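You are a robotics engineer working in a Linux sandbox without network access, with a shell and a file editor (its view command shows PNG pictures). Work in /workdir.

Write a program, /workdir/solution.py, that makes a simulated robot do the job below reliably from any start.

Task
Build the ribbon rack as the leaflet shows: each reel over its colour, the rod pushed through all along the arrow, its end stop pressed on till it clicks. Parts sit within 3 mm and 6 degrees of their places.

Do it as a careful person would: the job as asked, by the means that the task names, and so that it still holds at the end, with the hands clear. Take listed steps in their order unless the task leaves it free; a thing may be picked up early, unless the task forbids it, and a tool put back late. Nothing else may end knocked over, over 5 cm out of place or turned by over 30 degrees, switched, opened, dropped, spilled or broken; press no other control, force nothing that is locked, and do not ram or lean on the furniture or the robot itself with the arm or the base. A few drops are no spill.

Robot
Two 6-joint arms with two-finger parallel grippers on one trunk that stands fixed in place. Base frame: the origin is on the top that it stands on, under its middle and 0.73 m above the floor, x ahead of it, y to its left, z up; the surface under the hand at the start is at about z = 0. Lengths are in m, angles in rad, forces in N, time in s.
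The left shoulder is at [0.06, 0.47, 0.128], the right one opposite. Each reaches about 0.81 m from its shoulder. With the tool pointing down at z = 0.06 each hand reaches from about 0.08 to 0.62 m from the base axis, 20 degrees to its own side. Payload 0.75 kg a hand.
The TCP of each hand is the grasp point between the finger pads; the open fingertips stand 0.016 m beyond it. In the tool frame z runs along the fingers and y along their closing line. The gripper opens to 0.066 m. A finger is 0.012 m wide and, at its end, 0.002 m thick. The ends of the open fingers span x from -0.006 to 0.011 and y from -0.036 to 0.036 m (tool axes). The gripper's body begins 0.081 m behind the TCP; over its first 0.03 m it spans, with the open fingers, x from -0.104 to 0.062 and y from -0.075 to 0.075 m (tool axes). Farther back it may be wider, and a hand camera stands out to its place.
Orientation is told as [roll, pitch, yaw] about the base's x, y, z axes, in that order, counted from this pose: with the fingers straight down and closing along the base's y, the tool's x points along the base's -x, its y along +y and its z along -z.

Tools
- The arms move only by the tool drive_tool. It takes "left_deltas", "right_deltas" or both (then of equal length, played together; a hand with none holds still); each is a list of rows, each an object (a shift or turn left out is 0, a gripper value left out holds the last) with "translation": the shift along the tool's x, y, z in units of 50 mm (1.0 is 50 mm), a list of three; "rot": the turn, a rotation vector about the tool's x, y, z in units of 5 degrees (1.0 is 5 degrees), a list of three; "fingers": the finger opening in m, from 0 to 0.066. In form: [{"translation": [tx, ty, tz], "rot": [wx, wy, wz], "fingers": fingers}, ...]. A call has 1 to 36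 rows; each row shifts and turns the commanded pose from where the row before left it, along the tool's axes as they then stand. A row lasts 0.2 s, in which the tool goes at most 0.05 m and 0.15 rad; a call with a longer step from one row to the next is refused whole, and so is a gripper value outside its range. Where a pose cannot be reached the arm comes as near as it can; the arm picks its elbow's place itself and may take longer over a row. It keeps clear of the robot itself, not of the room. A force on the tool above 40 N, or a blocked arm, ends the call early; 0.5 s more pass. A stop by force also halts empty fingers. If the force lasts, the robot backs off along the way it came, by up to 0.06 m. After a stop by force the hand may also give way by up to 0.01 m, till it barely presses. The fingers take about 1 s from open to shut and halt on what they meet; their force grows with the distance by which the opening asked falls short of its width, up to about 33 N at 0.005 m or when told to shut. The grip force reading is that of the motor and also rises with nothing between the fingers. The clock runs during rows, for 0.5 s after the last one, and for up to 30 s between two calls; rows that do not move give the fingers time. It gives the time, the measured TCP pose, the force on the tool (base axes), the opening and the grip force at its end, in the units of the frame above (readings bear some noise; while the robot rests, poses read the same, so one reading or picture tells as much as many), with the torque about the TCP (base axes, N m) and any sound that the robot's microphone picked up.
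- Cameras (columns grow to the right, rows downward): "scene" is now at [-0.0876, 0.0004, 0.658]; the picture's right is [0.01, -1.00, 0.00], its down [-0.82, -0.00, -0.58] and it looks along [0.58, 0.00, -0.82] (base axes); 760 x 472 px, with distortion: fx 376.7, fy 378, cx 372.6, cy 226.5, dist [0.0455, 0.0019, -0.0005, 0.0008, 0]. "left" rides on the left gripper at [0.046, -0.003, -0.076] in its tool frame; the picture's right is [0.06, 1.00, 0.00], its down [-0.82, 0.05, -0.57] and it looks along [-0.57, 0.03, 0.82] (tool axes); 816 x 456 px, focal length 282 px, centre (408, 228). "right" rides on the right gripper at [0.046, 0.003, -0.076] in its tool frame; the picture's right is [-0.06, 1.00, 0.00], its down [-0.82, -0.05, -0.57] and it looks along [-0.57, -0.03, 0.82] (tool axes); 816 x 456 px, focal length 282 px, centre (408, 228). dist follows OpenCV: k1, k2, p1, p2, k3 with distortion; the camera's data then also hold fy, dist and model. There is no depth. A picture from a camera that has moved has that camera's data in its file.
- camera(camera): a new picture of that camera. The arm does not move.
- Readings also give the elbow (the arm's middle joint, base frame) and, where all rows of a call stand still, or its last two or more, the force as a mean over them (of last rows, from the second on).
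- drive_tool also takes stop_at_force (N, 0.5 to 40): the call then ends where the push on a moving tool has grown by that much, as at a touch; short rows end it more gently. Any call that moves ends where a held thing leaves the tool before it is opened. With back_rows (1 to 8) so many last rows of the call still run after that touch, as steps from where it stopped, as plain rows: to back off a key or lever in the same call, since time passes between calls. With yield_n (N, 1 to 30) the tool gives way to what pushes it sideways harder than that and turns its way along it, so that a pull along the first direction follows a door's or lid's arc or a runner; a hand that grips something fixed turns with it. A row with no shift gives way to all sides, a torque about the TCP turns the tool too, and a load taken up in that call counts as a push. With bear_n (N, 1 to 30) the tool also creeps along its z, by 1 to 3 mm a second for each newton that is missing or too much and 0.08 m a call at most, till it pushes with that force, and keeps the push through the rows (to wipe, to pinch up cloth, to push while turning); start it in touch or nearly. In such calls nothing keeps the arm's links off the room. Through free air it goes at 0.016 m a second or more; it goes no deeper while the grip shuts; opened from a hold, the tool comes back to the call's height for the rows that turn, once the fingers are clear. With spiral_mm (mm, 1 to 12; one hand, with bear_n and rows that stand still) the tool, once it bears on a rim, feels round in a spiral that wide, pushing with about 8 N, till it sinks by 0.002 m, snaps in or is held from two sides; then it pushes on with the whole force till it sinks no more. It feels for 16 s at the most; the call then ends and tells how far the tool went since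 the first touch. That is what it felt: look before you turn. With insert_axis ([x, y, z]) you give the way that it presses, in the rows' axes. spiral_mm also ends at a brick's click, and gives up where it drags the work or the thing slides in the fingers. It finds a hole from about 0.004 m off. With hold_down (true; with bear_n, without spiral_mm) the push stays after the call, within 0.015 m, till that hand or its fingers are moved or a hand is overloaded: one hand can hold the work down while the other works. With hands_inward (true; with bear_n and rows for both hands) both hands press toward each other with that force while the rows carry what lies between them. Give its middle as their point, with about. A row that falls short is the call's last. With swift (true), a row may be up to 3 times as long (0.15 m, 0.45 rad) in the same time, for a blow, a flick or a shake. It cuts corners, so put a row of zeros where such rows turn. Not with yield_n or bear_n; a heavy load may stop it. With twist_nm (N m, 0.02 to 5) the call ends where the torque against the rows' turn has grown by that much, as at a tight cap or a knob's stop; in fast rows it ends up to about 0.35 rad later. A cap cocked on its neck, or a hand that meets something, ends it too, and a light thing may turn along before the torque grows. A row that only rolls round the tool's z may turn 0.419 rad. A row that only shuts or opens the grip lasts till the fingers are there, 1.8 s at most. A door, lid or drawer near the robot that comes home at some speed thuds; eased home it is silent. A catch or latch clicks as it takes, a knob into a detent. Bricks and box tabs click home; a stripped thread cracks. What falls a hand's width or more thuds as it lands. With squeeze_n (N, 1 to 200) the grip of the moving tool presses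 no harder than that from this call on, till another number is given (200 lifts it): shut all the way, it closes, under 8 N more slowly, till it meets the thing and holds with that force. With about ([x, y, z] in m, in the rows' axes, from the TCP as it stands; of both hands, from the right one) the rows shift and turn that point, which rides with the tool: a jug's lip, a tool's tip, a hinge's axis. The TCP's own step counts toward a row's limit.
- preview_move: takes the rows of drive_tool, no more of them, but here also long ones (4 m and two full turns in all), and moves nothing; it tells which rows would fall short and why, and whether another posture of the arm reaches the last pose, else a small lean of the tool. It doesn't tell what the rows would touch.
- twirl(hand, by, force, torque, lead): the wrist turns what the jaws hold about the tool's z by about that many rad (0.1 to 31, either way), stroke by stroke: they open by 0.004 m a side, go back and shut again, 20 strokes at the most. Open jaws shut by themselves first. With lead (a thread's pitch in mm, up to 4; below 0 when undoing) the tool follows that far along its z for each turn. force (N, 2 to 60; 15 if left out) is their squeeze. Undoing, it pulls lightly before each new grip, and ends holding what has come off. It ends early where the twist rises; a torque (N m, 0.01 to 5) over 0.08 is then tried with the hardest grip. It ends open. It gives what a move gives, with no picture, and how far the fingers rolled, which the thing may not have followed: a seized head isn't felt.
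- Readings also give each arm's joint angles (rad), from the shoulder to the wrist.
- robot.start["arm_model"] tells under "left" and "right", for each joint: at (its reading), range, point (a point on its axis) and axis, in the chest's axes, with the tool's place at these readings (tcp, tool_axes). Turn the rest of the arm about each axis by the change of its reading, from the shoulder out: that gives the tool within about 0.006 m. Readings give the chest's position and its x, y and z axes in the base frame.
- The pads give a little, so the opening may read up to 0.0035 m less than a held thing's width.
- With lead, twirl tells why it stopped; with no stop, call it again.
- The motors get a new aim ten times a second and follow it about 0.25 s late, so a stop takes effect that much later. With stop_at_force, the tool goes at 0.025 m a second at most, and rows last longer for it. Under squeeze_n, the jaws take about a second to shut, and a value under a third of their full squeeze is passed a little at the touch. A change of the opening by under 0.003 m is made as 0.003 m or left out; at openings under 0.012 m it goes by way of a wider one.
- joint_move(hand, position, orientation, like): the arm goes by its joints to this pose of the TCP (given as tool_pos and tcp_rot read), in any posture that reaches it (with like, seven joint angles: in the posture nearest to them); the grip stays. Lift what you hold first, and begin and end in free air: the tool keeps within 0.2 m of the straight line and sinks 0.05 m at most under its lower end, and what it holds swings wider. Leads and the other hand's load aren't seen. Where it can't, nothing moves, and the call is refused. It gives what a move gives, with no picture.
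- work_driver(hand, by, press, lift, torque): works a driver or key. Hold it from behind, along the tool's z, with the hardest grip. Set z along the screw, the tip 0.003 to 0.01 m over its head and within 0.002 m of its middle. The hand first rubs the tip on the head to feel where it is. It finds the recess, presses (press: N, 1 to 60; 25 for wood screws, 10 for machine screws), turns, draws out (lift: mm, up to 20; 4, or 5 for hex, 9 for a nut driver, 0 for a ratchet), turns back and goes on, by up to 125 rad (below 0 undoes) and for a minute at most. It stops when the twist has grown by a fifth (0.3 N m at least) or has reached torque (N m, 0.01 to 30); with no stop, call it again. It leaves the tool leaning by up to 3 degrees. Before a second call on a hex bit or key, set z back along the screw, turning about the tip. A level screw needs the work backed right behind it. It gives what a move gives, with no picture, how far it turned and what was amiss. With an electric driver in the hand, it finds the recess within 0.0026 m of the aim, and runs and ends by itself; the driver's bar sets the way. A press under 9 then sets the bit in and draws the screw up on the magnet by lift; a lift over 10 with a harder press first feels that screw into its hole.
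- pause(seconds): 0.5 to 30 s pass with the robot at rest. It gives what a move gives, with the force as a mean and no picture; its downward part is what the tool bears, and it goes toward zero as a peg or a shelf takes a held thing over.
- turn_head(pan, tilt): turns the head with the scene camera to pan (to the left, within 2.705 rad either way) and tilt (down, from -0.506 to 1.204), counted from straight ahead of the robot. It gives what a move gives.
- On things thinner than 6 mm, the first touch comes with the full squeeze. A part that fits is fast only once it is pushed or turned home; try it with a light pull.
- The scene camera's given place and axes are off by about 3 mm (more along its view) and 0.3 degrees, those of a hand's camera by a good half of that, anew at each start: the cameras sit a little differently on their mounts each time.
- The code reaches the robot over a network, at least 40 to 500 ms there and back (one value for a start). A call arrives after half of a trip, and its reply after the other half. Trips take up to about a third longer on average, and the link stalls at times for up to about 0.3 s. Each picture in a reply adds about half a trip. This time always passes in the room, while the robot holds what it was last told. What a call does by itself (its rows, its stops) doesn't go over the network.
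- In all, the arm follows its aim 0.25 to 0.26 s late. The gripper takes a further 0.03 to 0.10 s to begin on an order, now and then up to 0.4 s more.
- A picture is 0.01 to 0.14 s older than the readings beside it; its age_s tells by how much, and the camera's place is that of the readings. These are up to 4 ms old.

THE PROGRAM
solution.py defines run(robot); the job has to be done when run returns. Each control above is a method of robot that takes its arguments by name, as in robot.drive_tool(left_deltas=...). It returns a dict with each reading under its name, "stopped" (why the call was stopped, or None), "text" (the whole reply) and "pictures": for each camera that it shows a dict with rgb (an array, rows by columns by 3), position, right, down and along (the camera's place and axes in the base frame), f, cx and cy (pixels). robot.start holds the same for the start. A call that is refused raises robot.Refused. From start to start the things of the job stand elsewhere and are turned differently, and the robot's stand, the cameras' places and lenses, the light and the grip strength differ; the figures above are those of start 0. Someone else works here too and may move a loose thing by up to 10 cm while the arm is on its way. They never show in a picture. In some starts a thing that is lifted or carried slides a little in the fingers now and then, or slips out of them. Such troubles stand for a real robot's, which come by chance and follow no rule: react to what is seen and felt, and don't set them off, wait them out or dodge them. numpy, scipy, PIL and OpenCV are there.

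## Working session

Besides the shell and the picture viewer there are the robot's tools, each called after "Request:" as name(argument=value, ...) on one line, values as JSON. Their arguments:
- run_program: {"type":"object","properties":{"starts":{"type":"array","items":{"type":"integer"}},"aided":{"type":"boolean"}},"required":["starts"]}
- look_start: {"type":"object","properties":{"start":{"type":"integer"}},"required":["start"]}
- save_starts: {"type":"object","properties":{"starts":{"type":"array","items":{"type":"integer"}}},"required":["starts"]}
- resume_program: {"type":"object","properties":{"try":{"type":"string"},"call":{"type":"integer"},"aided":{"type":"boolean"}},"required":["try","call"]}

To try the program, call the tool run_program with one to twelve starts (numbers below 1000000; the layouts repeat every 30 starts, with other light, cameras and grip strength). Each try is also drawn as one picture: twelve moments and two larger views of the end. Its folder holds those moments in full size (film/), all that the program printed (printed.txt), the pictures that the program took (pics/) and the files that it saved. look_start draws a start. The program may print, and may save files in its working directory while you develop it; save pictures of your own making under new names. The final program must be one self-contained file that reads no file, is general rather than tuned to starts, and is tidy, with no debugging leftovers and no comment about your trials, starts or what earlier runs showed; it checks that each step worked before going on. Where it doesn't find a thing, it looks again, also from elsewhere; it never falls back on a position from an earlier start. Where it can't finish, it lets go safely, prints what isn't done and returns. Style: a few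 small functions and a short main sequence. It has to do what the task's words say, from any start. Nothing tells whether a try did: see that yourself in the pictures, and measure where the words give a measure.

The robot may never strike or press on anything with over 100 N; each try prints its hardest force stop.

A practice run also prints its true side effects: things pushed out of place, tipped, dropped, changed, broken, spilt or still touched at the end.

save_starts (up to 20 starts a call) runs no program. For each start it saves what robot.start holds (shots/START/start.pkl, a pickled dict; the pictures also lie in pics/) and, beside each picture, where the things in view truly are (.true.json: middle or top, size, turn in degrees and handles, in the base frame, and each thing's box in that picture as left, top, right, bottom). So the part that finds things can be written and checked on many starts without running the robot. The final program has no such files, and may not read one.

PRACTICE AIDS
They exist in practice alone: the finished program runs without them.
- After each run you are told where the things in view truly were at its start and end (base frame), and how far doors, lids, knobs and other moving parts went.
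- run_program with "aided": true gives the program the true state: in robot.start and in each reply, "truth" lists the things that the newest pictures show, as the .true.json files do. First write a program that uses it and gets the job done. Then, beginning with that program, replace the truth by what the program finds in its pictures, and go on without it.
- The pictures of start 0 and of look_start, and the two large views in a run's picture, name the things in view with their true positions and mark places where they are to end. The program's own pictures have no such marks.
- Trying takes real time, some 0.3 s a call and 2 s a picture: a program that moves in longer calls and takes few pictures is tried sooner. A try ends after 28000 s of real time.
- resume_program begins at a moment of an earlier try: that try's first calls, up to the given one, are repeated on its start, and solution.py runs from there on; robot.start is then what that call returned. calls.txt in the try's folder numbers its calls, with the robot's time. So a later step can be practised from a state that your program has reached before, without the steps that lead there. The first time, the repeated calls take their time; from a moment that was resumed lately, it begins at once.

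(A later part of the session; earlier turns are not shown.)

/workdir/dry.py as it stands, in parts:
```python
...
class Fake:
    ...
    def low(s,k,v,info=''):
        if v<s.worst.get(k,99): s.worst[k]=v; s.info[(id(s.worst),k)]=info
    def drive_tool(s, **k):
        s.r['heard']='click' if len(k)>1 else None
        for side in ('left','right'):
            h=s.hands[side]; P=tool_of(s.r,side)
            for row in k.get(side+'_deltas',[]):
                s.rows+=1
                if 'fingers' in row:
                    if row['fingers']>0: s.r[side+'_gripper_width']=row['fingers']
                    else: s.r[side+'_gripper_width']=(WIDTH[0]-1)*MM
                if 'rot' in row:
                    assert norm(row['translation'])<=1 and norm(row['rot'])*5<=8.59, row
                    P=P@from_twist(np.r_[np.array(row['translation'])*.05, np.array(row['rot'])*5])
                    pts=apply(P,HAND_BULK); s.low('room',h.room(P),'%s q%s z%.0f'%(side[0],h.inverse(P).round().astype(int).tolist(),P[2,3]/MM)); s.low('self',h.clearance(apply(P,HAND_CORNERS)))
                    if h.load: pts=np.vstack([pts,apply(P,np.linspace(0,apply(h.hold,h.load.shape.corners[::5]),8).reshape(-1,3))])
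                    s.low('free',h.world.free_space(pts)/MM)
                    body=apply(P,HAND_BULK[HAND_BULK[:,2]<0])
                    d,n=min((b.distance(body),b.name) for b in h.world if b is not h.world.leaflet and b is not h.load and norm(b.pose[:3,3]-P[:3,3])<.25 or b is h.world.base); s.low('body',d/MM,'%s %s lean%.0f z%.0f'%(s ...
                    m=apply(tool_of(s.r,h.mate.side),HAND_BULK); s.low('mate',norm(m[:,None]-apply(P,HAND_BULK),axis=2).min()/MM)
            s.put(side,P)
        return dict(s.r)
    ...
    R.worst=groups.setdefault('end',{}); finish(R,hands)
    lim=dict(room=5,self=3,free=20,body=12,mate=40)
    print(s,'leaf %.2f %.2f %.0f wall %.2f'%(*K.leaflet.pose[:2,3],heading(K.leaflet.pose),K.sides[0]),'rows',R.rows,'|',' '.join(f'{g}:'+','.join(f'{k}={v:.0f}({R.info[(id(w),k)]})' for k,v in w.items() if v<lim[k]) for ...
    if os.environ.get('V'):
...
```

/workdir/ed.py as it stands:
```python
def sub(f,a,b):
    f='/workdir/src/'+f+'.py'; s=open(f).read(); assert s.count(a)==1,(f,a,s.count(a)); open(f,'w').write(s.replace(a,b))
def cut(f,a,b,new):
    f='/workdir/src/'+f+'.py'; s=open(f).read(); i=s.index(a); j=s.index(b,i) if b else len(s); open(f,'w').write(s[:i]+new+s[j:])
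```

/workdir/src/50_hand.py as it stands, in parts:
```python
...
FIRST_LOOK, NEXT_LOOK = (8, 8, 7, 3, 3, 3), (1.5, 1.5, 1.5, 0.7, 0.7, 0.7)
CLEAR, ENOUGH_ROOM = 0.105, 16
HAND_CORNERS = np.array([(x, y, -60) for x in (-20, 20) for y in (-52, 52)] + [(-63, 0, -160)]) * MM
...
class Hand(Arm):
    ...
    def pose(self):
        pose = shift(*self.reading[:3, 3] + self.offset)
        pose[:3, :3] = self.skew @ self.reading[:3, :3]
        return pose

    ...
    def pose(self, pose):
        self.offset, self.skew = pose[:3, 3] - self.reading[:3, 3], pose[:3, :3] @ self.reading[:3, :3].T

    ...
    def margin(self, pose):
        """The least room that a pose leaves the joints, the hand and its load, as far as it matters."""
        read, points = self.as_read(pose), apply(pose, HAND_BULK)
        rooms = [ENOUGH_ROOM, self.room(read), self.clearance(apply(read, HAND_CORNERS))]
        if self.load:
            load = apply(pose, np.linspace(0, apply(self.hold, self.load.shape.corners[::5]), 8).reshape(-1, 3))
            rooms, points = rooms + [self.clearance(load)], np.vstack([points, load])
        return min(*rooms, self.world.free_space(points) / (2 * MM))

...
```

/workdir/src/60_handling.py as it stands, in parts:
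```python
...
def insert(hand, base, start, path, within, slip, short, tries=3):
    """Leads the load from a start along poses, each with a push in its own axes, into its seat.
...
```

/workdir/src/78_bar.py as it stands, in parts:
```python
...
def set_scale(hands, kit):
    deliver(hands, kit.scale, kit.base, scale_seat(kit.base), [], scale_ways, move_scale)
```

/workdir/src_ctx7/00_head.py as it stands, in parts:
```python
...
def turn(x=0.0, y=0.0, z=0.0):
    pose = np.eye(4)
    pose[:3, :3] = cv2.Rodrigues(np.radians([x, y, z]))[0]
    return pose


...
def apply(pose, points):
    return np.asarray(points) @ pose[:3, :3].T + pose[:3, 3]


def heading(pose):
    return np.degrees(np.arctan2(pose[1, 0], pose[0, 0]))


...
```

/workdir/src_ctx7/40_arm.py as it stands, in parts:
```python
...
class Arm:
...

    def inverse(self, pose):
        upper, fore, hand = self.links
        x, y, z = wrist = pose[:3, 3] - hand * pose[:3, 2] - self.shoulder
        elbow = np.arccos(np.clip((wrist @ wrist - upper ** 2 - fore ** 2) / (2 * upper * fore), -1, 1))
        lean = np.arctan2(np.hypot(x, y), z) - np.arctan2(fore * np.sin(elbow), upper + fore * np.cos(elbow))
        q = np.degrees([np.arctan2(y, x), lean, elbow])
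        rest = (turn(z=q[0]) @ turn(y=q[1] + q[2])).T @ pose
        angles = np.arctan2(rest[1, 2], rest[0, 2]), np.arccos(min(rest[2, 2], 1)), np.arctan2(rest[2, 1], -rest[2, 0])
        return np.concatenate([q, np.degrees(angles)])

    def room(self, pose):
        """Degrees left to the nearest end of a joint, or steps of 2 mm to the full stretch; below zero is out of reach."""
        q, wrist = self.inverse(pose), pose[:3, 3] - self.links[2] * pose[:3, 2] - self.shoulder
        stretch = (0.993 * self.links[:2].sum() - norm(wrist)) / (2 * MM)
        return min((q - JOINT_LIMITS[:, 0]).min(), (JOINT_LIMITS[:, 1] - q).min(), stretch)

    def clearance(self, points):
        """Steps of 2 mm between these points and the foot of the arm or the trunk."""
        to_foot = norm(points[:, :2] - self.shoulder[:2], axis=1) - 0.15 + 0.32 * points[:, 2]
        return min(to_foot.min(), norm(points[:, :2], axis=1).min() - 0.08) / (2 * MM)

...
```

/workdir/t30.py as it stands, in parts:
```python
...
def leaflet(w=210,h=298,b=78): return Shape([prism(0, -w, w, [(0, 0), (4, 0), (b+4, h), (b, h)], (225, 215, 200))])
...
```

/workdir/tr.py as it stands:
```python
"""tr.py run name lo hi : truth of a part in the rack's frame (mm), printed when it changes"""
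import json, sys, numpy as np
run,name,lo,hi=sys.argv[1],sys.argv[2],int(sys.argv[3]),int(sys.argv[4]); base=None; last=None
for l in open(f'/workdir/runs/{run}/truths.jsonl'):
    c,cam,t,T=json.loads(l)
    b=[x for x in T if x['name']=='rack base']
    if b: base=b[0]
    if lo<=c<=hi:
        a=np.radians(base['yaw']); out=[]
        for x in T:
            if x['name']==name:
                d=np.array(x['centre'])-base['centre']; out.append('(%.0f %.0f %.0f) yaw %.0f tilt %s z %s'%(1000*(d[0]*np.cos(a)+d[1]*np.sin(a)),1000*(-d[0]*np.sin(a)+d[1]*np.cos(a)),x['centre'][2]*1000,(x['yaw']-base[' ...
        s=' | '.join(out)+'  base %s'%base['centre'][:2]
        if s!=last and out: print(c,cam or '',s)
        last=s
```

```bash
cd /workdir && cat > e.py <<'E'
from ed import *
sub('40_arm', "    def inverse(self, pose):", '''    def elbow(self, pose):
        q = self.inverse(pose)
        return apply(turn(z=q[0]) @ turn(y=q[1]), (0, 0, self.links[0])) + self.shoulder

    def inverse(self, pose):''')
sub('50_hand', "        rooms = [ENOUGH_ROOM, self.room(read), self.clearance(apply(read, HAND_CORNERS))]\n",
"""        rooms = [ENOUGH_ROOM, self.room(read), self.clearance(apply(read, HAND_CORNERS)),
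                 (ELBOW_ROOM - self.sign * (self.elbow(read) - self.shoulder)[1]) / (2 * MM)]
""")
sub('50_hand', "CLEAR, ENOUGH_ROOM = 0.105, 16", "CLEAR, ELBOW_ROOM, ENOUGH_ROOM = 0.105, 0.095, 16")
E
python3 e.py
python3 - <<'E'
s=open('/workdir/dry.py').read()
s=s.replace("s.low('self',h.clearance(apply(P,HAND_CORNERS)))","s.low('self',h.clearance(apply(P,HAND_CORNERS))); s.low('elbow',95-h.sign*(h.elbow(P)-h.shoulder)[1]/MM,side[0])")
s=s.replace("mate=40)","mate=40,elbow=20)").replace("wall %.2f'%(*K.leaflet.pose[:2,3],heading(K.leaflet.pose),K.sides[0])","wall %.2f %.2f'%(*K.leaflet.pose[:2,3],heading(K.leaflet.pose),*K.sides)")
open('/workdir/dry.py','w').write(s)
E
nproc; time (seq 0 29 | xargs -P 4 -n 2 python3 dry.py 2>&1 | sort -n | cut -c1-330)
```

```text
2
0 leaf 0.49 0.12 -90 wall -0.60 0.61 rows 2989 |  | fly 1 45s
1 leaf 0.51 0.01 -88 wall -0.65 0.55 rows 3423 |  | fly 0 54s
2 leaf 0.46 -0.00 -86 wall -0.61 0.60 rows 2991 |  | fly 0 46s
3 leaf 0.53 -0.05 -90 wall -0.66 0.55 rows 3505 | end:free=11() | fly 1 58s
4 leaf 0.53 -0.06 -91 wall -0.66 0.55 rows 3712 |  | fly 0 48s
5 leaf 0.53 -0.03 -91 wall -0.60 0.60 rows 2908 | div:body=12(l green reel lean30 z42) | fly 1 48s
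6 leaf 0.45 -0.02 -87 wall -0.65 0.55 rows 3472 |  | fly 1 52s
7 leaf 0.52 -0.03 -88 wall -0.66 0.55 rows 3441 |  | fly 1 51s
8 leaf 0.52 -0.14 -92 wall -0.65 0.55 rows 3587 |  | fly 0 50s
9 leaf 0.52 -0.03 -91 wall -0.65 0.55 rows 3511 |  | fly 0 45s
10 leaf 0.48 0.00 -90 wall -0.61 0.61 rows 2428 |  | fly 0 45s
11 leaf 0.51 -0.09 -89 wall -0.66 0.55 rows 3524 |  | fly 1 43s
12 leaf 0.51 -0.10 -92 wall -0.66 0.55 rows 3918 | threa:room=3(r q[49, 17, 69, 10, 120, 68] z263),body=11(r scale lean47 z37),mate=40() scale:free=19() | fly 0 46s
13 leaf 0.51 0.02 -96 wall -0.61 0.60 rows 3411 | div:self=1() | fly 1 50s
14 leaf 0.42 -0.12 -91 wall -0.64 0.55 rows 4365 | threa:mate=34() scale:room=0(r q[81, 49, 60, 1, 76, -171] z34),self=0() | fly 2 58s
15 leaf 0.48 -0.05 -93 wall -0.61 0.60 rows 3453 | threa:mate=26() pushi:mate=23() | fly 0 53s
16 leaf 0.48 -0.04 -90 wall -0.65 0.56 rows 3638 |  | fly 0 49s
17 leaf 0.49 -0.13 -91 wall -0.66 0.54 rows 3629 |  | fly 1 58s
18 leaf 0.50 -0.00 -91 wall -0.65 0.55 rows 3813 |  | fly 1 49s
19 leaf 0.51 -0.01 -95 wall -0.60 0.60 rows 3506 |  | fly 1 52s
20 leaf 0.50 0.07 -91 wall -0.59 0.60 rows 3059 |  | fly 1 48s
21 leaf 0.47 -0.19 -79 wall -0.65 0.55 rows 3653 |  | fly 1 51s
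22 leaf 0.52 -0.14 -90 wall -0.66 0.55 rows 3597 |  | fly 1 51s
23 leaf 0.45 -0.03 -92 wall -0.61 0.60 rows 2936 |  | fly 0 60s
24 leaf 0.39 0.04 -92 wall -0.66 0.65 rows 3238 |  | fly 1 51s
25 leaf 0.50 -0.08 -92 wall -0.66 0.56 rows 3659 |  | fly 1 39s
26 leaf 0.51 0.03 -89 wall -0.65 0.55 rows 3722 |  | fly 0 50s
27 leaf 0.50 -0.00 -85 wall -0.61 0.61 rows 3369 | div:body=10(l red reel lean30 z42) | fly 1 33s
28 leaf 0.50 -0.02 -85 wall -0.65 0.55 rows 3519 |  | fly 0 46s
29 leaf 0.47 -0.10 -91 wall -0.65 0.55 rows 3423 | div:body=7(l green reel lean32 z56) threa:self=2() | fly 0 41s
real	6m42.440s
user	13m6.174s
sys	0m3.846s
```

```bash
cd /workdir && cat > solution.py <<'E'
import sys; sys.path.insert(0,'/workdir')
import dev
from dev import *
_steps=dev.steps
def again(hands,kit):
    kit.scale.loose=True; set_scale(hands,kit)
def some(kit):
    s=_steps(kit); return s[:6]+s[-2:]+[('scale b',again),('scale c',again)]
dev.steps=some
E
python3 -c "import solution"; git -C /workdir status 2>/dev/null | head -1
```

```text
(no output)
```

Request:
run_program(starts=[66,64,74,69,81], aided=true)

```text
start 66: the program ran to its end; ended at 1104 s after 607 calls; force stops 0; side effects: none; picture: runs/048_start66/film.png
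truly, at the start (base frame, m): rack base middle [0.344, -0.059, 0.021], turned -97.0 degrees; divider middle [0.212, 0.34, 0.037], turned -120.0 degrees; divider middle [0.19, 0.302, 0.037], turned -120.0 degrees; divider middle [0.168, 0.264, 0.037], turned -120.0 degrees; divider middle [0.146, 0.226, 0.037], turned -120.0 degrees; divider middle [0.124, 0.188, 0.037], turned -120.0 degrees; divider middle [0.102, 0.15, 0.037], turned -120.0 degrees; red ribbon reel middle [0.342, 0.229, 0.034], turned -4.0 degrees; yellow ribbon reel middle [0.353, 0.394, 0.034], turned -4.0 degrees; green ribbon reel middle [0.338, 0.174, 0.034], turned -4.0 degrees; blue ribbon reel middle [0.346, 0.284, 0.034], turned -4.0 degrees; purple ribbon reel middle [0.349, 0.339, 0.034], turned -4.0 degrees; reel rod middle [0.216, -0.407, 0.025], turned 2.0 degrees; guide bar middle [0.522, -0.377, 0.005], turned -160.0 degrees; brass inch scale middle [0.199, -0.089, 0.019], turned -114.0 degrees; black end stop middle [0.267, -0.403, 0.016], turned -178.0 degrees
truly, at the end (base frame, m): rack base middle [0.343, -0.064, 0.021], turned -97.0 degrees; divider middle [0.373, 0.033, 0.041], turned 83.0 degrees; divider middle [0.368, -0.006, 0.041], turned 83.0 degrees; divider middle [0.363, -0.046, 0.041], turned 83.0 degrees; divider middle [0.358, -0.086, 0.041], turned 83.0 degrees; divider middle [0.353, -0.126, 0.041], turned -97.0 degrees; divider middle [0.349, -0.165, 0.041], turned 83.0 degrees; red ribbon reel middle [0.342, 0.229, 0.034], turned -4.0 degrees; yellow ribbon reel middle [0.353, 0.394, 0.034], turned -4.0 degrees; green ribbon reel middle [0.338, 0.174, 0.034], turned -4.0 degrees; blue ribbon reel middle [0.346, 0.284, 0.034], turned -4.0 degrees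; purple ribbon reel middle [0.349, 0.339, 0.034], turned -4.0 degrees; reel rod middle [0.216, -0.407, 0.025], turned 2.0 degrees; guide bar middle [0.316, -0.06, 0.031], turned -97.0 degrees; brass inch scale middle [0.296, -0.059, 0.025], turned -97.0 degrees; black end stop middle [0.267, -0.403, 0.016], turned -178.0 degrees
divider 1: the divider does not go in
divider 3: the divider does not go in
scale: the scale does not sit right

start 64: the program ran to its end; ended at 917 s after 505 calls; force stops 0; side effects: none; picture: runs/048_start64/film.png
truly, at the start (base frame, m): rack base middle [0.398, -0.056, 0.021], turned -75.0 degrees; divider middle [0.241, 0.324, 0.037], turned -113.0 degrees; divider middle [0.224, 0.284, 0.037], turned -113.0 degrees; divider middle [0.206, 0.244, 0.037], turned -113.0 degrees; divider middle [0.189, 0.203, 0.037], turned -113.0 degrees; divider middle [0.171, 0.163, 0.037], turned -113.0 degrees; divider middle [0.154, 0.122, 0.037], turned -113.0 degrees; red ribbon reel middle [0.438, 0.229, 0.034], turned 1.0 degrees; yellow ribbon reel middle [0.435, 0.394, 0.034], turned 1.0 degrees; green ribbon reel middle [0.438, 0.174, 0.034], turned 1.0 degrees; blue ribbon reel middle [0.437, 0.284, 0.034], turned 1.0 degrees; purple ribbon reel middle [0.436, 0.339, 0.034], turned 1.0 degrees; reel rod middle [0.231, -0.362, 0.025], turned -15.0 degrees; guide bar middle [0.505, -0.412, 0.005], turned -98.0 degrees; brass inch scale middle [0.223, -0.114, 0.019], turned -66.0 degrees; black end stop middle [0.28, -0.373, 0.016], turned 165.0 degrees
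truly, at the end (base frame, m): rack base middle [0.396, -0.03, 0.021], turned -70.0 degrees; divider middle [0.378, 0.07, 0.041], turned 110.0 degrees; divider middle [0.391, 0.033, 0.041], turned 110.0 degrees; divider middle [0.406, -0.005, 0.041], turned 110.0 degrees; divider middle [0.419, -0.042, 0.041], turned -70.0 degrees; divider middle [0.433, -0.08, 0.041], turned -70.0 degrees; divider middle [0.447, -0.117, 0.041], turned -70.0 degrees; red ribbon reel middle [0.438, 0.229, 0.034], turned 1.0 degrees; yellow ribbon reel middle [0.435, 0.394, 0.034], turned 1.0 degrees; green ribbon reel middle [0.438, 0.174, 0.034], turned 1.0 degrees; blue ribbon reel middle [0.437, 0.284, 0.034], turned 1.0 degrees; purple ribbon reel middle [0.436, 0.339, 0.034], turned 1.0 degrees; reel rod middle [0.231, -0.362, 0.025], turned -15.0 degrees; guide bar middle [0.479, -0.285, 0.007], turned -92.0 degrees; brass inch scale middle [0.223, -0.114, 0.019], turned -66.0 degrees; black end stop middle [0.28, -0.373, 0.016], turned 165.0 degrees
divider 2: the divider does not go in
guide bar: the guide bar was not gripped
guide bar: the right arm was stopped: stopped in row 15 (right hand): the held thing left the tool; the commanded pose is now the measured one
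guide bar: the right arm finds no way to reach the guide bar and its place
guide bar: the right arm finds no way to reach the guide bar and its place
Not done: guide bar, scale, scale b, scale c (the right arm finds no way to reach the guide bar and its place).

start 74: the program ran to its end; ended at 1328 s after 606 calls; force stops 0; side effects: none; picture: runs/048_start74/film.png
truly, at the start (base frame, m): rack base middle [0.277, -0.065, 0.021], turned 105.0 degrees; divider middle [0.092, 0.309, 0.037], turned -93.0 degrees; divider middle [0.089, 0.265, 0.037], turned -93.0 degrees; divider middle [0.087, 0.221, 0.037], turned -93.0 degrees; divider middle [0.085, 0.177, 0.037], turned -93.0 degrees; divider middle [0.082, 0.133, 0.037], turned -93.0 degrees; divider middle [0.08, 0.089, 0.037], turned -93.0 degrees; red ribbon reel middle [0.324, 0.235, 0.034], turned -9.0 degrees; yellow ribbon reel middle [0.349, 0.398, 0.034], turned -9.0 degrees; green ribbon reel middle [0.316, 0.181, 0.034], turned -9.0 degrees; blue ribbon reel middle [0.332, 0.29, 0.034], turned -9.0 degrees; purple ribbon reel middle [0.341, 0.344, 0.034], turned -9.0 degrees; reel rod middle [0.187, -0.406, 0.025], turned 8.0 degrees; guide bar middle [0.371, -0.366, 0.005], turned -80.0 degrees; brass inch scale middle [0.106, -0.058, 0.019], turned -108.0 degrees; black end stop middle [0.238, -0.397, 0.016], turned -172.0 degrees
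truly, at the end (base frame, m): rack base middle [0.275, -0.06, 0.021], turned 104.0 degrees; divider middle [0.233, 0.033, 0.041], turned -76.0 degrees; divider middle [0.243, -0.006, 0.041], turned -76.0 degrees; divider middle [0.253, -0.045, 0.041], turned -76.0 degrees; divider middle [0.263, -0.084, 0.041], turned -76.0 degrees; divider middle [0.273, -0.122, 0.041], turned 104.0 degrees; divider middle [0.282, -0.161, 0.041], turned 104.0 degrees; red ribbon reel middle [0.324, 0.235, 0.034], turned -9.0 degrees; yellow ribbon reel middle [0.349, 0.398, 0.034], turned -9.0 degrees; green ribbon reel middle [0.316, 0.181, 0.034], turned -9.0 degrees; blue ribbon reel middle [0.332, 0.29, 0.034], turned -9.0 degrees; purple ribbon reel middle [0.341, 0.344, 0.034], turned -9.0 degrees; reel rod middle [0.187, -0.406, 0.025], turned 8.0 degrees; guide bar middle [0.302, -0.053, 0.031], turned -76.0 degrees; brass inch scale middle [0.348, -0.042, 0.002], turned 104.0 degrees; black end stop middle [0.238, -0.397, 0.016], turned -172.0 degrees
scale: the right arm cannot reach [0.135 0.011 0.068]
scale b: the scale does not go into the groove
scale b: the scale does not sit right
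scale b: the scale does not sit right
scale b: the scale does not sit right
Not done: scale b, scale c (the scale does not sit right).

start 69: the program ran to its end; ended at 1097 s after 443 calls; force stops 0; side effects: none; picture: runs/048_start69/film.png
truly, at the start (base frame, m): rack base middle [0.389, -0.055, 0.021], turned -102.0 degrees; divider middle [0.277, 0.397, 0.037], turned -91.0 degrees; divider middle [0.276, 0.353, 0.037], turned -91.0 degrees; divider middle [0.276, 0.309, 0.037], turned -91.0 degrees; divider middle [0.275, 0.265, 0.037], turned -91.0 degrees; divider middle [0.274, 0.221, 0.037], turned -91.0 degrees; divider middle [0.273, 0.177, 0.037], turned -91.0 degrees; red ribbon reel middle [0.431, 0.228, 0.034], turned -8.0 degrees; yellow ribbon reel middle [0.455, 0.391, 0.034], turned -8.0 degrees; green ribbon reel middle [0.424, 0.174, 0.034], turned -8.0 degrees; blue ribbon reel middle [0.439, 0.282, 0.034], turned -8.0 degrees; purple ribbon reel middle [0.447, 0.337, 0.034], turned -8.0 degrees; reel rod middle [0.207, -0.383, 0.025], turned 0.0 degrees; guide bar middle [0.483, -0.43, 0.005], turned -98.0 degrees; brass inch scale middle [0.24, -0.108, 0.019], turned -75.0 degrees; black end stop middle [0.258, -0.381, 0.016], turned -180.0 degrees
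truly, at the end (base frame, m): rack base middle [0.389, -0.056, 0.021], turned -103.0 degrees; divider middle [0.429, 0.038, 0.041], turned 77.0 degrees; divider middle [0.42, -0.001, 0.041], turned 77.0 degrees; divider middle [0.411, -0.04, 0.041], turned 77.0 degrees; divider middle [0.403, -0.079, 0.041], turned -103.0 degrees; divider middle [0.394, -0.119, 0.041], turned -103.0 degrees; divider middle [0.385, -0.158, 0.041], turned -103.0 degrees; red ribbon reel middle [0.431, 0.228, 0.034], turned -8.0 degrees; yellow ribbon reel middle [0.455, 0.391, 0.034], turned -8.0 degrees; green ribbon reel middle [0.424, 0.174, 0.034], turned -8.0 degrees; blue ribbon reel middle [0.439, 0.282, 0.034], turned -8.0 degrees; purple ribbon reel middle [0.447, 0.337, 0.034], turned -8.0 degrees; reel rod middle [0.207, -0.383, 0.025], turned 0.0 degrees; guide bar middle [0.362, -0.05, 0.031], turned 78.0 degrees; brass inch scale middle [0.212, -0.113, 0.019], turned -73.0 degrees; black end stop middle [0.258, -0.381, 0.016], turned -180.0 degrees
divider 2: the divider does not go in
scale: the left arm was stopped: stopped in row 4 (left hand): the held thing left the tool; the commanded pose is now the measured one
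Not done: scale, scale b, scale c (the scale is not found).

start 81: the program ran to its end; ended at 1045 s after 511 calls; force stops 0; side effects: none; picture: runs/048_start81/film.png
truly, at the start (base frame, m): rack base middle [0.342, -0.054, 0.021], turned -90.0 degrees; divider middle [0.218, 0.364, 0.037], turned -70.0 degrees; divider middle [0.234, 0.323, 0.037], turned -70.0 degrees; divider middle [0.249, 0.282, 0.037], turned -70.0 degrees; divider middle [0.264, 0.24, 0.037], turned -70.0 degrees; divider middle [0.28, 0.199, 0.037], turned -70.0 degrees; divider middle [0.295, 0.158, 0.037], turned -70.0 degrees; red ribbon reel middle [0.467, 0.238, 0.034], turned -14.0 degrees; yellow ribbon reel middle [0.507, 0.398, 0.034], turned -14.0 degrees; green ribbon reel middle [0.453, 0.185, 0.034], turned -14.0 degrees; blue ribbon reel middle [0.48, 0.291, 0.034], turned -14.0 degrees; purple ribbon reel middle [0.493, 0.345, 0.034], turned -14.0 degrees; reel rod middle [0.238, -0.393, 0.025], turned 17.0 degrees; guide bar middle [0.042, -0.217, 0.005], turned -97.0 degrees; brass inch scale middle [0.227, -0.09, 0.019], turned -98.0 degrees; black end stop middle [0.287, -0.377, 0.016], turned -163.0 degrees
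truly, at the end (base frame, m): rack base middle [0.342, -0.056, 0.021], turned -90.0 degrees; divider middle [0.36, 0.045, 0.041], turned 90.0 degrees; divider middle [0.36, 0.005, 0.041], turned 90.0 degrees; divider middle [0.36, -0.035, 0.041], turned -90.0 degrees; divider middle [0.36, -0.076, 0.041], turned 90.0 degrees; divider middle [0.36, -0.116, 0.041], turned 90.0 degrees; divider middle [0.36, -0.156, 0.041], turned 90.0 degrees; red ribbon reel middle [0.467, 0.238, 0.034], turned -14.0 degrees; yellow ribbon reel middle [0.507, 0.398, 0.034], turned -14.0 degrees; green ribbon reel middle [0.453, 0.185, 0.034], turned -14.0 degrees; blue ribbon reel middle [0.48, 0.291, 0.034], turned -14.0 degrees; purple ribbon reel middle [0.493, 0.345, 0.034], turned -14.0 degrees; reel rod middle [0.238, -0.393, 0.025], turned 17.0 degrees; guide bar middle [0.314, -0.056, 0.031], turned -90.0 degrees; brass inch scale middle [0.294, -0.056, 0.025], turned -90.0 degrees; black end stop middle [0.287, -0.377, 0.016], turned -163.0 degrees
divider 1: the divider does not go in
```

```bash
cd /workdir && for r in runs/048_start*; do echo $r; grep "INSERT divider\|TROUBLE divider" $r/log.txt | cut -c1-140; done
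```

```text
runs/048_start64
 INSERT divider 0 [1.4 -0.2 -0.5 0.1 0.2 0.2] [ 0.2 -0.1  3.7]
 INSERT divider 0 [0.0 1.8 1.0 0.6 -0.1 0.3] [ 2.5 -3.8  4.6]
 INSERT divider 0 [-0.0 0.3 7.3 0.3 0.1 -0.3] [-6.7 -6.6 14.6]
 INSERT divider 1 [0.1 -0.2 5.8 -0.0 0.1 -0.4] [-2.2 -0.1 11.9]
TROUBLE divider 2 the divider does not go in
 INSERT divider 0 [0.4 0.3 1.3 0.4 -0.1 -0.2] [2.6 3.1 4.3]
 INSERT divider 0 [0.2 1.3 2.1 0.5 -0.3 0.4] [ 1.5 -1.5  5. ]
 INSERT divider 0 [0.0 -1.2 1.3 -0.0 -0.2 0.0] [-2.6 -1.8  7.5]
 INSERT divider 0 [-0.1 0.5 -0.2 0.3 -0.2 -0.0] [ 0.2 -0.7  3.5]
 INSERT divider 0 [0.8 4.3 10.4 0.8 0.2 -0.4] [-2.6 -3.1 14.1]
 INSERT divider 1 [0.6 0.3 1.6 0.0 -0.2 -0.2] [ 0.4 -2.5  4.3]
 INSERT divider 0 [-0.2 0.2 -0.1 0.4 -0.4 -0.1] [-1.5  1.9  4.3]
 INSERT divider 0 [0.4 3.7 9.5 1.2 -0.1 -0.2] [-1.1 -0.9 12.8]
 INSERT divider 1 [0.5 0.7 1.0 -0.1 -0.1 -0.3] [ 0.9 -1.8  4.3]
 INSERT divider 0 [-0.3 0.3 -0.7 0.3 -0.4 -0.1] [-0.4  0.   4.2]
runs/048_start66
 INSERT divider 0 [-0.1 1.3 -0.8 0.2 0.4 0.2] [ 0.9 -1.7  3.6]
 INSERT divider 0 [2.1 3.9 9.9 0.2 -1.0 -0.4] [-2.4 -3.6 23.8]
 INSERT divider 1 [2.5 2.5 8.7 0.2 -0.5 -0.5] [-2.2 -3.9 19.6]
TROUBLE divider 1 the divider does not go in
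 INSERT divider 0 [0.2 0.5 0.3 0.0 -0.1 -0.1] [2.5 1.  5.3]
 INSERT divider 0 [-0.0 2.0 0.4 0.3 0.5 0.1] [ 0.7 -1.8  3.8]
 INSERT divider 0 [0.2 0.9 -0.3 -0.1 -0.6 -0.0] [2.3 2.  5.3]
 INSERT divider 0 [0.8 0.7 -0.7 0.6 0.0 -0.1] [ 0.  -1.8  3.6]
 INSERT divider 0 [-0.2 1.6 6.8 0.6 -0.8 0.0] [-5.2 -4.5 20.7]
 INSERT divider 1 [0.1 5.9 11.1 0.5 0.0 -0.1] [ 0.5  0.6 19.9]
TROUBLE divider 3 the divider does not go in
 INSERT divider 0 [0.3 0.3 -0.9 -0.0 -0.6 -0.1] [2.2 1.1 6.3]
 INSERT divider 0 [0.4 0.6 -1.3 0.7 -0.1 -0.0] [-2.7  6.6  3.7]
 INSERT divider 0 [0.3 0.3 -0.9 0.5 -0.0 0.2] [ 0.8 -1.4  3.5]
 INSERT divider 0 [-0.3 0.5 -1.1 -0.2 0.0 0.1] [ 2.5 -4.9  3.5]
runs/048_start69
 INSERT divider 0 [0.3 -0.6 2.2 0.3 0.7 0.1] [-2.8  1.6  8.1]
 INSERT divider 0 [0.2 0.6 0.1 -0.2 0.4 -0.2] [ 0.6 -0.4  3.8]
 INSERT divider 0 [0.1 0.8 0.3 0.3 0.8 0.2] [-0.8  0.4  4.3]
 INSERT divider 0 [-0.6 1.8 9.3 0.4 -0.1 0.3] [-6.7 -6.4 17.8]
 INSERT divider 1 [-0.7 1.8 9.5 0.3 -0.2 0.6] [ -9.  -10.4  18.3]
TROUBLE divider 2 the divider does not go in
 INSERT divider 0 [-1.1 2.2 9.9 0.6 -0.2 0.2] [-3.3 -1.7 17.8]
 INSERT divider 1 [-0.1 1.1 0.7 -0.0 -0.0 -0.4] [2.1 1.8 4.5]
 INSERT divider 0 [0.0 0.9 0.4 0.5 0.7 0.4] [-1.7  1.6  3.7]
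 INSERT divider 0 [-0.2 0.9 4.1 0.5 -0.1 -0.0] [-5.5 -8.   9.2]
 INSERT divider 0 [0.4 0.6 -0.9 0.7 -0.2 -0.5] [ 2.  -6.7  7.8]
 INSERT divider 0 [-0.8 0.9 6.2 -0.1 -0.2 -0.3] [-2.3  0.7 10.7]
 INSERT divider 1 [0.7 -0.6 3.6 0.0 -0.3 -0.2] [ 0.  -0.3  6.9]
 INSERT divider 0 [0.5 -0.2 1.0 0.2 0.0 -0.4] [ 1.1 -1.8  4.9]
runs/048_start74
 INSERT divider 0 [0.6 0.0 -1.8 -0.4 -0.6 -0.2] [-2.8  4.6  4.6]
 INSERT divider 0 [-0.2 0.3 0.0 -0.3 0.2 0.0] [2.5 4.2 5.6]
 INSERT divider 0 [0.3 0.7 -1.0 -0.6 -1.0 -0.2] [-1.6  2.6  5.4]
 INSERT divider 0 [1.9 3.7 10.7 1.2 -0.1 0.3] [-2.7 -3.  24.4]
 INSERT divider 1 [-0.2 0.6 -0.9 -0.0 0.3 0.1] [-0.4  2.9  3.5]
 INSERT divider 0 [0.3 -0.4 -0.7 -1.2 -0.8 -0.1] [  4.8 -10.3   8.2]
 INSERT divider 0 [-0.3 0.5 -0.1 -0.3 0.2 0.1] [2.2 4.8 5. ]
 INSERT divider 0 [0.4 0.6 -1.3 -1.1 -1.4 -0.2] [-0.7 -0.7  2.9]
 INSERT divider 0 [-0.5 -1.7 2.6 -0.5 -0.1 0.1] [0.4 1.7 8.3]
 INSERT divider 0 [0.1 -0.1 2.1 -0.9 -1.0 -0.0] [ 2.  -5.4 11. ]
 INSERT divider 0 [0.5 -0.0 -0.7 -0.8 -0.8 -0.5] [-1.4  2.2  5.1]
runs/048_start81
 INSERT divider 0 [-0.0 0.6 0.4 -0.1 0.4 0.2] [ 2.5 -2.1  5.2]
 INSERT divider 0 [1.6 5.3 10.1 0.9 0.2 -0.0] [-2.6 -3.8 20.3]
 INSERT divider 1 [3.4 7.1 7.9 0.9 1.1 -0.2] [ 0.6 -4.4 16.6]
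TROUBLE divider 1 the divider does not go in
 INSERT divider 0 [-0.0 0.5 -0.3 0.1 0.9 0.2] [3.5 3.1 5.5]
 INSERT divider 0 [-0.8 4.8 10.3 0.7 0.1 0.4] [ 0.   0.7 11.1]
 INSERT divider 1 [-0.4 0.2 0.8 -0.3 0.4 -0.1] [-0.9  3.   4. ]
 INSERT divider 0 [0.2 0.3 -1.1 -0.2 -0.1 0.1] [1.6 0.3 4.5]
 INSERT divider 0 [-0.3 1.2 1.1 0.2 0.3 0.2] [ 2.  -2.7  4.4]
 INSERT divider 0 [0.1 0.6 -0.7 0.1 0.1 0.0] [2.6 1.4 4. ]
 INSERT divider 0 [0.6 0.7 -1.0 0.6 -0.1 -0.3] [-1.  -2.   5.4]
 INSERT divider 0 [-0.3 0.7 -0.8 0.0 0.4 0.2] [ 0.8 -2.6  3.8]
 INSERT divider 0 [0.2 0.1 -1.0 0.2 0.5 -0.1] [ 1.5 -2.2  4.3]
```

```bash
cd /workdir && grep -n -B9 "INSERT divider" runs/048_start64/log.txt | cut -c1-120 | grep -v "measure\|\[d0" | head -130
```

```text
31-   settle 0 [-0.3 0.3 -1.6 -0.2 0.2 0.3]
32-   way [1.8 3.6 -2.2 0.5 0.0 0.5] [0.123 0.797 4.3  ]
33-   way [0.1 2.3 -3.2 0.7 0.2 0.3] [-8.02 11.64 -0.4 ]
34-   way [0.6 0.8 0.3 -0.0 0.3 0.3] [  4.755 -15.805  -3.5  ]
35-   way [-0.2 2.2 -2.6 0.5 0.0 -0.0] [-3.499  9.625 -0.1  ]
36-   way [-0.5 2.0 -1.7 0.6 0.0 -0.1] [-0.151 -0.165  3.7  ]
37-  sight right base 0.77 405 [1.9 1.6 0.3 -0.1 -0.2 0.4]
40: INSERT divider 0 [1.4 -0.2 -0.5 0.1 0.2 0.2] [ 0.2 -0.1  3.7]
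--
60-   settle 0 [-0.4 -1.0 -2.0 -0.5 0.1 -0.1]
61-   way [-0.8 -1.7 -1.0 0.4 0.2 -0.0] [-1.359 -0.757  6.4  ]
62-   way [0.5 -1.9 -1.5 0.1 0.4 -0.3] [-12.443  -2.073   2.6  ]
63-   way [0.7 0.7 -1.3 0.1 -0.0 0.2] [15.149  1.719 -2.9  ]
64-   way [2.3 -0.7 1.1 -0.0 -0.3 -0.1] [16.866  1.542 -3.7  ]
65-   way [2.5 -0.4 1.9 0.5 -0.5 -0.4] [4.339 1.364 4.6  ]
66-  sight left base 0.79 751 [0.4 -2.4 -1.5 0.9 0.1 0.2]
69: INSERT divider 0 [0.0 1.8 1.0 0.6 -0.1 0.3] [ 2.5 -3.8  4.6]
--
89-   settle 1 [-0.2 0.7 -0.6 0.2 0.2 -0.0]
90-   way [-0.6 -0.4 0.1 -0.1 -0.1 0.2] [-0.51   1.497 10.9  ]
91-   way [0.3 -0.1 -0.6 -0.1 -0.4 0.3] [-9.419  9.647 -0.4  ]
92-   way [0.5 0.9 2.2 0.1 0.2 -0.2] [ 4.969 -9.94   1.   ]
93-   way [-0.8 1.9 4.3 0.5 0.4 0.1] [-6.259  9.059 -2.   ]
94-   way [-1.8 1.1 8.7 0.7 0.4 -0.0] [ 4.514 -8.251 14.6  ]
95-  sight right base 0.81 870 [-0.6 2.0 -1.0 -0.2 -0.1 -0.1]
98: INSERT divider 0 [-0.0 0.3 7.3 0.3 0.1 -0.3] [-6.7 -6.6 14.6]
--
102-   settle 0 [-0.2 -0.1 -0.4 0.0 -0.1 -0.0]
103-   way [1.1 -1.6 -3.5 -0.6 -0.5 0.1] [ 3.509 -6.301  2.   ]
104-   way [-0.2 -0.8 -3.0 -0.5 -0.6 0.5] [-4.469  4.391 -4.   ]
105-   way [1.5 1.2 0.9 -0.1 -0.1 -0.3] [  5.533 -10.516  -0.3  ]
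106-   way [-1.3 2.0 4.2 0.3 0.2 -0.1] [-8.183  9.607 -1.4  ]
107-   way [-1.9 0.1 6.7 0.3 0.3 -0.1] [-0.506 -2.143 11.9  ]
108-  sight right base 0.82 847 [-0.4 1.9 -0.7 -0.2 -0.1 -0.1]
111: INSERT divider 1 [0.1 -0.2 5.8 -0.0 0.1 -0.4] [-2.2 -0.1 11.9]
--
135-   settle 0 [0.8 -0.4 -0.7 0.0 0.0 -0.1]
136-   way [2.0 -1.6 -2.8 -0.5 -0.2 -0.2] [-0.863  2.928  4.1  ]
137-   way [-0.1 -2.2 -4.0 -0.4 -0.4 0.4] [-10.556  11.88   -1.   ]
138-   way [0.2 -0.0 -1.0 -0.2 0.2 0.1] [  4.9   -12.106  -1.1  ]
139-   way [-1.1 0.5 2.6 0.4 0.3 -0.0] [-8.899 12.26  -1.6  ]
140-   way [-0.9 0.8 2.4 0.4 0.1 0.0] [-2.311  3.321  4.3  ]
141-  sight right base 0.81 732 [-0.5 1.1 -0.9 -0.2 0.1 -0.2]
144: INSERT divider 0 [0.4 0.3 1.3 0.4 -0.1 -0.2] [2.6 3.1 4.3]
--
165-   settle 1 [-0.6 0.4 -1.2 0.1 0.3 0.1]
166-   way [-1.1 -0.8 -0.8 0.0 0.2 0.2] [ 0.203 -0.78   6.2  ]
167-   way [1.1 -1.7 0.4 -0.0 0.4 -0.2] [-19.582  -2.663   1.6  ]
168-   way [0.0 0.2 -0.6 -0.1 -0.1 0.1] [17.45   2.827 -4.2  ]
169-   way [2.2 -1.0 2.4 -0.1 -0.4 -0.0] [16.768  1.458 -3.1  ]
170-   way [2.2 -1.3 3.0 0.4 -0.6 -0.2] [1.841 1.055 5.   ]
171-  sight left base 0.78 755 [0.7 -2.1 -1.9 0.7 0.0 0.2]
174: INSERT divider 0 [0.2 1.3 2.1 0.5 -0.3 0.4] [ 1.5 -1.5  5. ]
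--
193-   settle 0 [0.1 -0.3 1.0 0.1 0.3 -0.1]
194-   way [1.3 -0.0 -3.4 -0.2 -0.2 -0.3] [-0.809  1.981  4.7  ]
195-   way [-0.0 -0.4 -2.9 -0.3 -0.3 0.1] [-10.424  11.223  -5.2  ]
196-   way [0.1 -2.2 -1.7 -0.3 -0.3 -0.3] [  7.777 -12.577   1.7  ]
197-   way [-1.3 -2.3 -1.0 -0.4 0.2 -0.2] [-11.228   8.643  -5.3  ]
198-   way [-1.9 -1.5 2.1 0.0 -0.0 0.2] [ 1.056 -2.981  7.5  ]
199-  sight right base 0.83 809 [-0.3 1.9 -0.7 -0.2 -0.0 -0.0]
202: INSERT divider 0 [0.0 -1.2 1.3 -0.0 -0.2 0.0] [-2.6 -1.8  7.5]
--
224-   settle 2 [-0.1 -1.0 -0.6 -0.0 -0.0 -0.1]
225-   way [1.1 0.1 -2.2 -0.0 -0.5 -0.1] [-3.033 -1.249  6.9  ]
226-   way [0.8 1.0 -1.3 0.2 -0.4 0.5] [-19.975  -4.111  -3.8  ]
227-   way [0.9 -0.1 -0.6 0.3 -0.6 0.0] [12.374  1.304  0.5  ]
228-   way [1.9 -0.6 -0.9 -0.0 -0.6 -0.0] [15.337  2.676 -0.4  ]
229-   way [2.0 -0.2 -1.8 0.2 -0.6 -0.0] [-0.728 -0.01   3.5  ]
230-  sight left base 0.67 534 [0.4 -1.9 1.8 0.4 0.3 -0.0]
233: INSERT divider 0 [-0.1 0.5 -0.2 0.3 -0.2 -0.0] [ 0.2 -0.7  3.5]
--
252-   settle 1 [0.5 0.4 -1.8 -0.1 -0.1 0.1]
253-   way [1.1 0.2 -0.4 -0.2 -0.1 -0.1] [-1.608  2.094  6.4  ]
254-   way [0.4 -1.1 -0.4 -0.3 -0.3 0.1] [-14.004  12.92   -5.4  ]
255-   way [1.1 1.1 2.8 -0.2 0.1 -0.1] [  8.53 -11.33   3.5 ]
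256-   way [0.7 2.5 5.9 0.0 0.5 -0.2] [-10.333   8.504  -1.   ]
257-   way [-0.5 4.2 11.8 0.9 0.3 -0.2] [ 2.311 -3.321 14.1  ]
258-  sight right base 0.83 911 [-0.8 1.8 -0.9 -0.3 0.1 -0.1]
261: INSERT divider 0 [0.8 4.3 10.4 0.8 0.2 -0.4] [-2.6 -3.1 14.1]
--
266-   settle 1 [-0.3 0.4 -0.4 0.1 -0.0 -0.1]
267-   way [0.9 -0.9 -3.1 -0.2 -0.2 -0.2] [-1.668  1.489  3.5  ]
268-   way [-0.2 -2.2 -3.6 -0.7 -0.4 0.1] [-12.826  10.01   -5.2  ]
269-   way [1.1 1.3 2.4 -0.2 -0.4 -0.1] [  8.713 -10.655   3.   ]
270-   way [-0.2 2.1 5.4 0.3 0.5 -0.2] [-10.271   7.969  -1.1  ]
271-   way [-1.4 0.1 2.5 0.1 -0.1 0.0] [ 2.517 -0.269  4.3  ]
272-  sight right base 0.82 666 [-0.3 1.8 -0.8 -0.2 0.0 -0.1]
275: INSERT divider 1 [0.6 0.3 1.6 0.0 -0.2 -0.2] [ 0.4 -2.5  4.3]
--
296-   settle 1 [0.7 -0.4 -0.8 -0.1 -0.1 0.1]
297-   way [1.4 3.1 -2.1 0.2 -0.5 -0.2] [0.298 0.334 4.2  ]
298-   way [0.4 2.9 -1.0 0.2 -0.2 0.4] [-17.387  -4.502  -4.8  ]
299-   way [0.9 -0.1 -1.1 0.1 -0.2 0.1] [11.91  -0.021 -0.1  ]
300-   way [1.9 0.1 -0.8 0.3 -0.9 -0.1] [15.335  3.816 -0.   ]
301-   way [2.1 -0.4 -1.6 0.2 -0.8 0.0] [2.227 0.95  4.3  ]
302-  sight left base 0.61 507 [0.1 -2.2 1.7 0.5 0.3 -0.1]
305: INSERT divider 0 [-0.2 0.2 -0.1 0.4 -0.4 -0.1] [-1.5  1.9  4.3]
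--
323-   settle 0 [0.5 -0.1 -0.5 -0.2 0.1 -0.2]
324-   way [1.5 -1.4 -4.8 -0.5 -0.7 -0.3] [ 2.686 -1.558  1.5  ]
325-   way [-0.3 -2.0 -3.7 -0.4 -0.4 -0.1] [-12.368   8.642  -5.4  ]
326-   way [0.8 0.4 2.2 -0.1 -0.2 -0.1] [  9.668 -10.189   2.3  ]
327-   way [-0.8 2.8 4.6 0.2 0.5 -0.5] [-12.333   9.151  -0.3  ]
328-   way [-1.3 3.4 10.6 1.0 0.2 0.1] [ 0.58  -1.297 12.8  ]
329-  sight right base 0.80 682 [-0.5 1.8 -0.9 -0.3 0.1 -0.1]
332: INSERT divider 0 [0.4 3.7 9.5 1.2 -0.1 -0.2] [-1.1 -0.9 12.8]
--
336-   settle 0 [-0.0 0.1 0.0 0.2 -0.1 -0.1]
337-   way [2.1 -0.9 -4.7 -0.6 -0.5 -0.2] [ 4.926 -4.757  0.4  ]
338-   way [0.3 -1.0 -0.5 -0.5 -0.2 -0.1] [-14.774  10.849  -4.   ]
339-   way [1.4 0.6 1.9 -0.0 0.2 -0.1] [ 8.326 -9.41   1.2  ]
340-   way [0.6 2.5 4.4 0.0 0.5 -0.4] [-12.965   9.115  -1.8  ]
341-   way [-0.7 0.8 1.8 0.2 0.1 0.1] [1.973 0.397 4.3  ]
342-  sight right base 0.80 567 [-0.3 1.3 -0.8 -0.2 -0.2 -0.2]
345: INSERT divider 1 [0.5 0.7 1.0 -0.1 -0.1 -0.3] [ 0.9 -1.8  4.3]
--
366-   settle 1 [0.1 0.3 -0.1 -0.1 -0.1 0.1]
367-   way [1.1 2.4 -2.3 0.1 -0.2 -0.3] [-1.857 -1.879  3.1  ]
368-   way [0.2 2.8 -1.7 0.4 -0.3 0.0] [-14.573  -3.297  -6.2  ]
369-   way [0.3 0.1 -0.3 0.3 -0.2 -0.0] [11.883  1.023 -0.3  ]
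370-   way [1.5 -0.1 -1.3 0.2 -0.7 -0.0] [16.668  3.765  0.5  ]
371-   way [1.7 -0.0 -2.0 0.3 -0.6 -0.0] [0.105 0.386 4.2  ]
372-  sight left base 0.56 483 [0.2 -1.9 1.3 0.4 0.3 -0.1]
375: INSERT divider 0 [-0.3 0.3 -0.7 0.3 -0.4 -0.1] [-0.4  0.   4.2]
```

```bash
cd /workdir; grep -A48 "SAVED guide bar after" runs/048_start64/log.txt | cut -c1-200 | grep -v "^left_\|^right_"; python3 tr.py 048_start64 'guide bar' 440 505
```

```text
SAVED guide bar after call 396 time 741.80
PLAN guide bar [('right', 15, 0)]
 WAY right 14.75 1.25 3.00 14 [-13.0, 36.0, 87.0, 17.0, 59.0, -104.0] [36.0, 34.0, 85.0, 17.0, 57.0, -78.0]
  sight right guide bar 0.62 245 [10.2 -1.3 -10.3 0.3 -1.6 0.6]
  sight right guide bar 0.61 217 [0.6 -0.1 1.5 -0.1 0.2 -0.1]
  measure right guide bar 0.61 217 [0.2 0.0 -0.0 0.1 -0.3 0.0]
  [d051_pick call 407]
   settle 0 [1.7 2.6 3.6 -0.3 0.2 0.2]
   settle 1 [-0.1 -0.1 -0.2 -0.2 -0.1 -0.2]
  at part [-0.8 -0.7 0.9 0.1 0.1 -0.4]
TROUBLE guide bar the guide bar was not gripped
SAVED guide bar trouble4 after call 412 time 776.40
   find base 1133 0.83 0.63 0.80 0.83
   find reel tray 750 0.80 0.79 0.80 0.59
   find rod tray 764 0.87 0.75 0.73 0.85
   find guide bar 271 0.86 0.85 0.86 0.83
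   find scale holder 200 0.81 0.80 0.80 0.68
  [d052_scene call 422]
PLAN guide bar [('right', 15, 0)]
 WAY right 14.75 1.25 2.44 14 [-12.0, 35.0, 88.0, 17.0, 59.0, -103.0] [36.0, 34.0, 85.0, 17.0, 57.0, -77.0]
  sight right guide bar 0.63 223 [3.1 -1.3 -1.6 -0.4 -0.6 -0.6]
  sight right guide bar 0.62 216 [-0.9 -0.6 1.8 -0.1 -0.0 -0.2]
  measure right guide bar 0.62 216 [0.2 0.0 -0.0 0.1 -0.3 0.0]
  [d053_pick call 431]
   settle 0 [1.5 1.0 1.8 0.0 0.0 0.0]
  at part [-0.9 -0.1 1.3 -0.0 -0.1 -0.1]
  hold 13.30 [1.0 0.0 0.6 0.0 0.1 0.0]
   STOPPED 438 stopped in row 15 (right hand): the held thing left the tool; the commanded pose is now the measured one
time: 837.0
TROUBLE guide bar the right arm was stopped: stopped in row 15 (right hand): the held thing left the tool; the commanded pose is now the measured one
SAVED guide bar trouble3 after call 438 time 837.00
   find base 1043 0.83 0.64 0.83 0.69
   find reel tray 752 0.81 0.76 0.59 0.77
   find rod tray 767 0.86 0.74 0.86 0.75
   find scale holder 196 0.81 0.80 0.79 0.69
   find guide bar 2716 0.88 0.88 0.82 0.88
   find guide bar 2610 0.89 0.83 0.84 0.89
  [d054_scene call 448]
PLAN guide bar [('right', -18, 0)]
 refused -18.48
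 refused -19.71
440  (268 -9 7) yaw -22 tilt 90 z [0.0, 0.014]  base [0.396, -0.03]
```

```bash
cd /workdir && grep -A48 "SAVED scale after" runs/048_start69/log.txt | cut -c1-200 | grep -v "^left_\|^right_"; python3 tr.py 048_start69 'brass inch scale' 410 505; ls runs/048_start69/*.jpg | tail -8;  ls runs/048_start64/*.jpg | tail -8
```

```text
SAVED scale after call 406 time 992.20
PLAN scale [('left', 16, 0)]
 WAY left 14.75 1.25 3.00 3 [-72.0, 47.0, 64.0, -0.0, 64.0, 2.0] [-54.0, 48.0, 59.0, -4.0, 69.0, 50.0]
  sight left scale holder 0.77 250 [-1.4 -1.9 0.8 1.1 0.2 -0.7]
  sight left scale holder 0.78 254 [0.4 -0.1 0.0 -0.1 0.0 -0.0]
  measure left scale 0.94 140 [0.1 -0.1 0.0 -0.1 -0.1 -0.0]
  [d051_pick call 415]
   settle 0 [1.7 -0.1 0.7 0.0 0.5 0.2]
  at part [-1.4 -0.8 -0.6 -0.0 0.5 -0.4]
  hold 2.50 [0.8 0.0 1.2 0.0 -0.3 0.0]
   STOPPED 421 stopped in row 4 (left hand): the held thing left the tool; the commanded pose is now the measured one
time: 1027.0
TROUBLE scale the left arm was stopped: stopped in row 4 (left hand): the held thing left the tool; the commanded pose is now the measured one
SAVED scale trouble4 after call 421 time 1027.00
   find base 1125 0.84 0.64 0.64 0.83
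   find reel tray 686 0.78 0.78 0.78 0.57
   find rod tray 1016 0.90 0.78 0.78 0.90
   find scale 2752 0.57 0.58 0.57 0.55
   find scale 2520 0.52 0.41 0.44 0.38
  [d052_scene call 431]
   find scale 2214 0.55 0.59 0.58 0.53
   find scale 1955 0.36 0.40 0.43 0.39
  [d053_scene call 433]
   find scale 2584 0.58 0.59 0.60 0.59
   find scale 2380 0.41 0.37 0.38 0.38
  [d054_scene call 435]
   find scale 2325 0.55 0.59 0.55 0.56
   find scale 2149 0.42 0.37 0.38 0.40
  [d055_scene call 437]
410  (84 -133 19) yaw 28 tilt 0 z [0.004, 0.034]  base [0.389, -0.056]
419  (84 -133 19) yaw 28 tilt 1 z [0.004, 0.034]  base [0.389, -0.056]
420  (83 -135 31) yaw 28 tilt 1 z [0.016, 0.047]  base [0.389, -0.056]
421  (76 -143 19) yaw 29 tilt 8 z [0.004, 0.034]  base [0.389, -0.056]
422  (77 -142 19) yaw 29 tilt 8 z [0.004, 0.034]  base [0.389, -0.056]
423  (78 -144 19) yaw 30 tilt 8 z [0.004, 0.034]  base [0.389, -0.056]
424  (79 -144 19) yaw 30 tilt 8 z [0.004, 0.034]  base [0.389, -0.056]
425  (80 -145 19) yaw 30 tilt 8 z [0.004, 0.034]  base [0.389, -0.056]
426  (81 -145 19) yaw 30 tilt 8 z [0.004, 0.034]  base [0.389, -0.056]
427  (81 -146 19) yaw 30 tilt 8 z [0.004, 0.034]  base [0.389, -0.056]
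428  (82 -146 19) yaw 30 tilt 8 z [0.004, 0.034]  base [0.389, -0.056]
429  (83 -148 19) yaw 30 tilt 8 z [0.004, 0.034]  base [0.389, -0.056]
430  (85 -149 19) yaw 30 tilt 8 z [0.004, 0.034]  base [0.389, -0.056]
432  (94 -157 19) yaw 30 tilt 8 z [0.004, 0.034]  base [0.389, -0.056]
434  (95 -159 19) yaw 30 tilt 8 z [0.004, 0.034]  base [0.389, -0.056]
436  (95 -160 19) yaw 30 tilt 8 z [0.004, 0.034]  base [0.389, -0.056]
runs/048_start69/d048_above.jpg
runs/048_start69/d049_in.jpg
runs/048_start69/d050_seated.jpg
runs/048_start69/d051_pick.jpg
runs/048_start69/d052_scene.jpg
runs/048_start69/d053_scene.jpg
runs/048_start69/d054_scene.jpg
runs/048_start69/d055_scene.jpg
runs/048_start64/d048_above.jpg
runs/048_start64/d049_in.jpg
runs/048_start64/d050_seated.jpg
runs/048_start64/d051_pick.jpg
runs/048_start64/d052_scene.jpg
runs/048_start64/d053_pick.jpg
runs/048_start64/d054_scene.jpg
runs/048_start64/d055_scene.jpg
```

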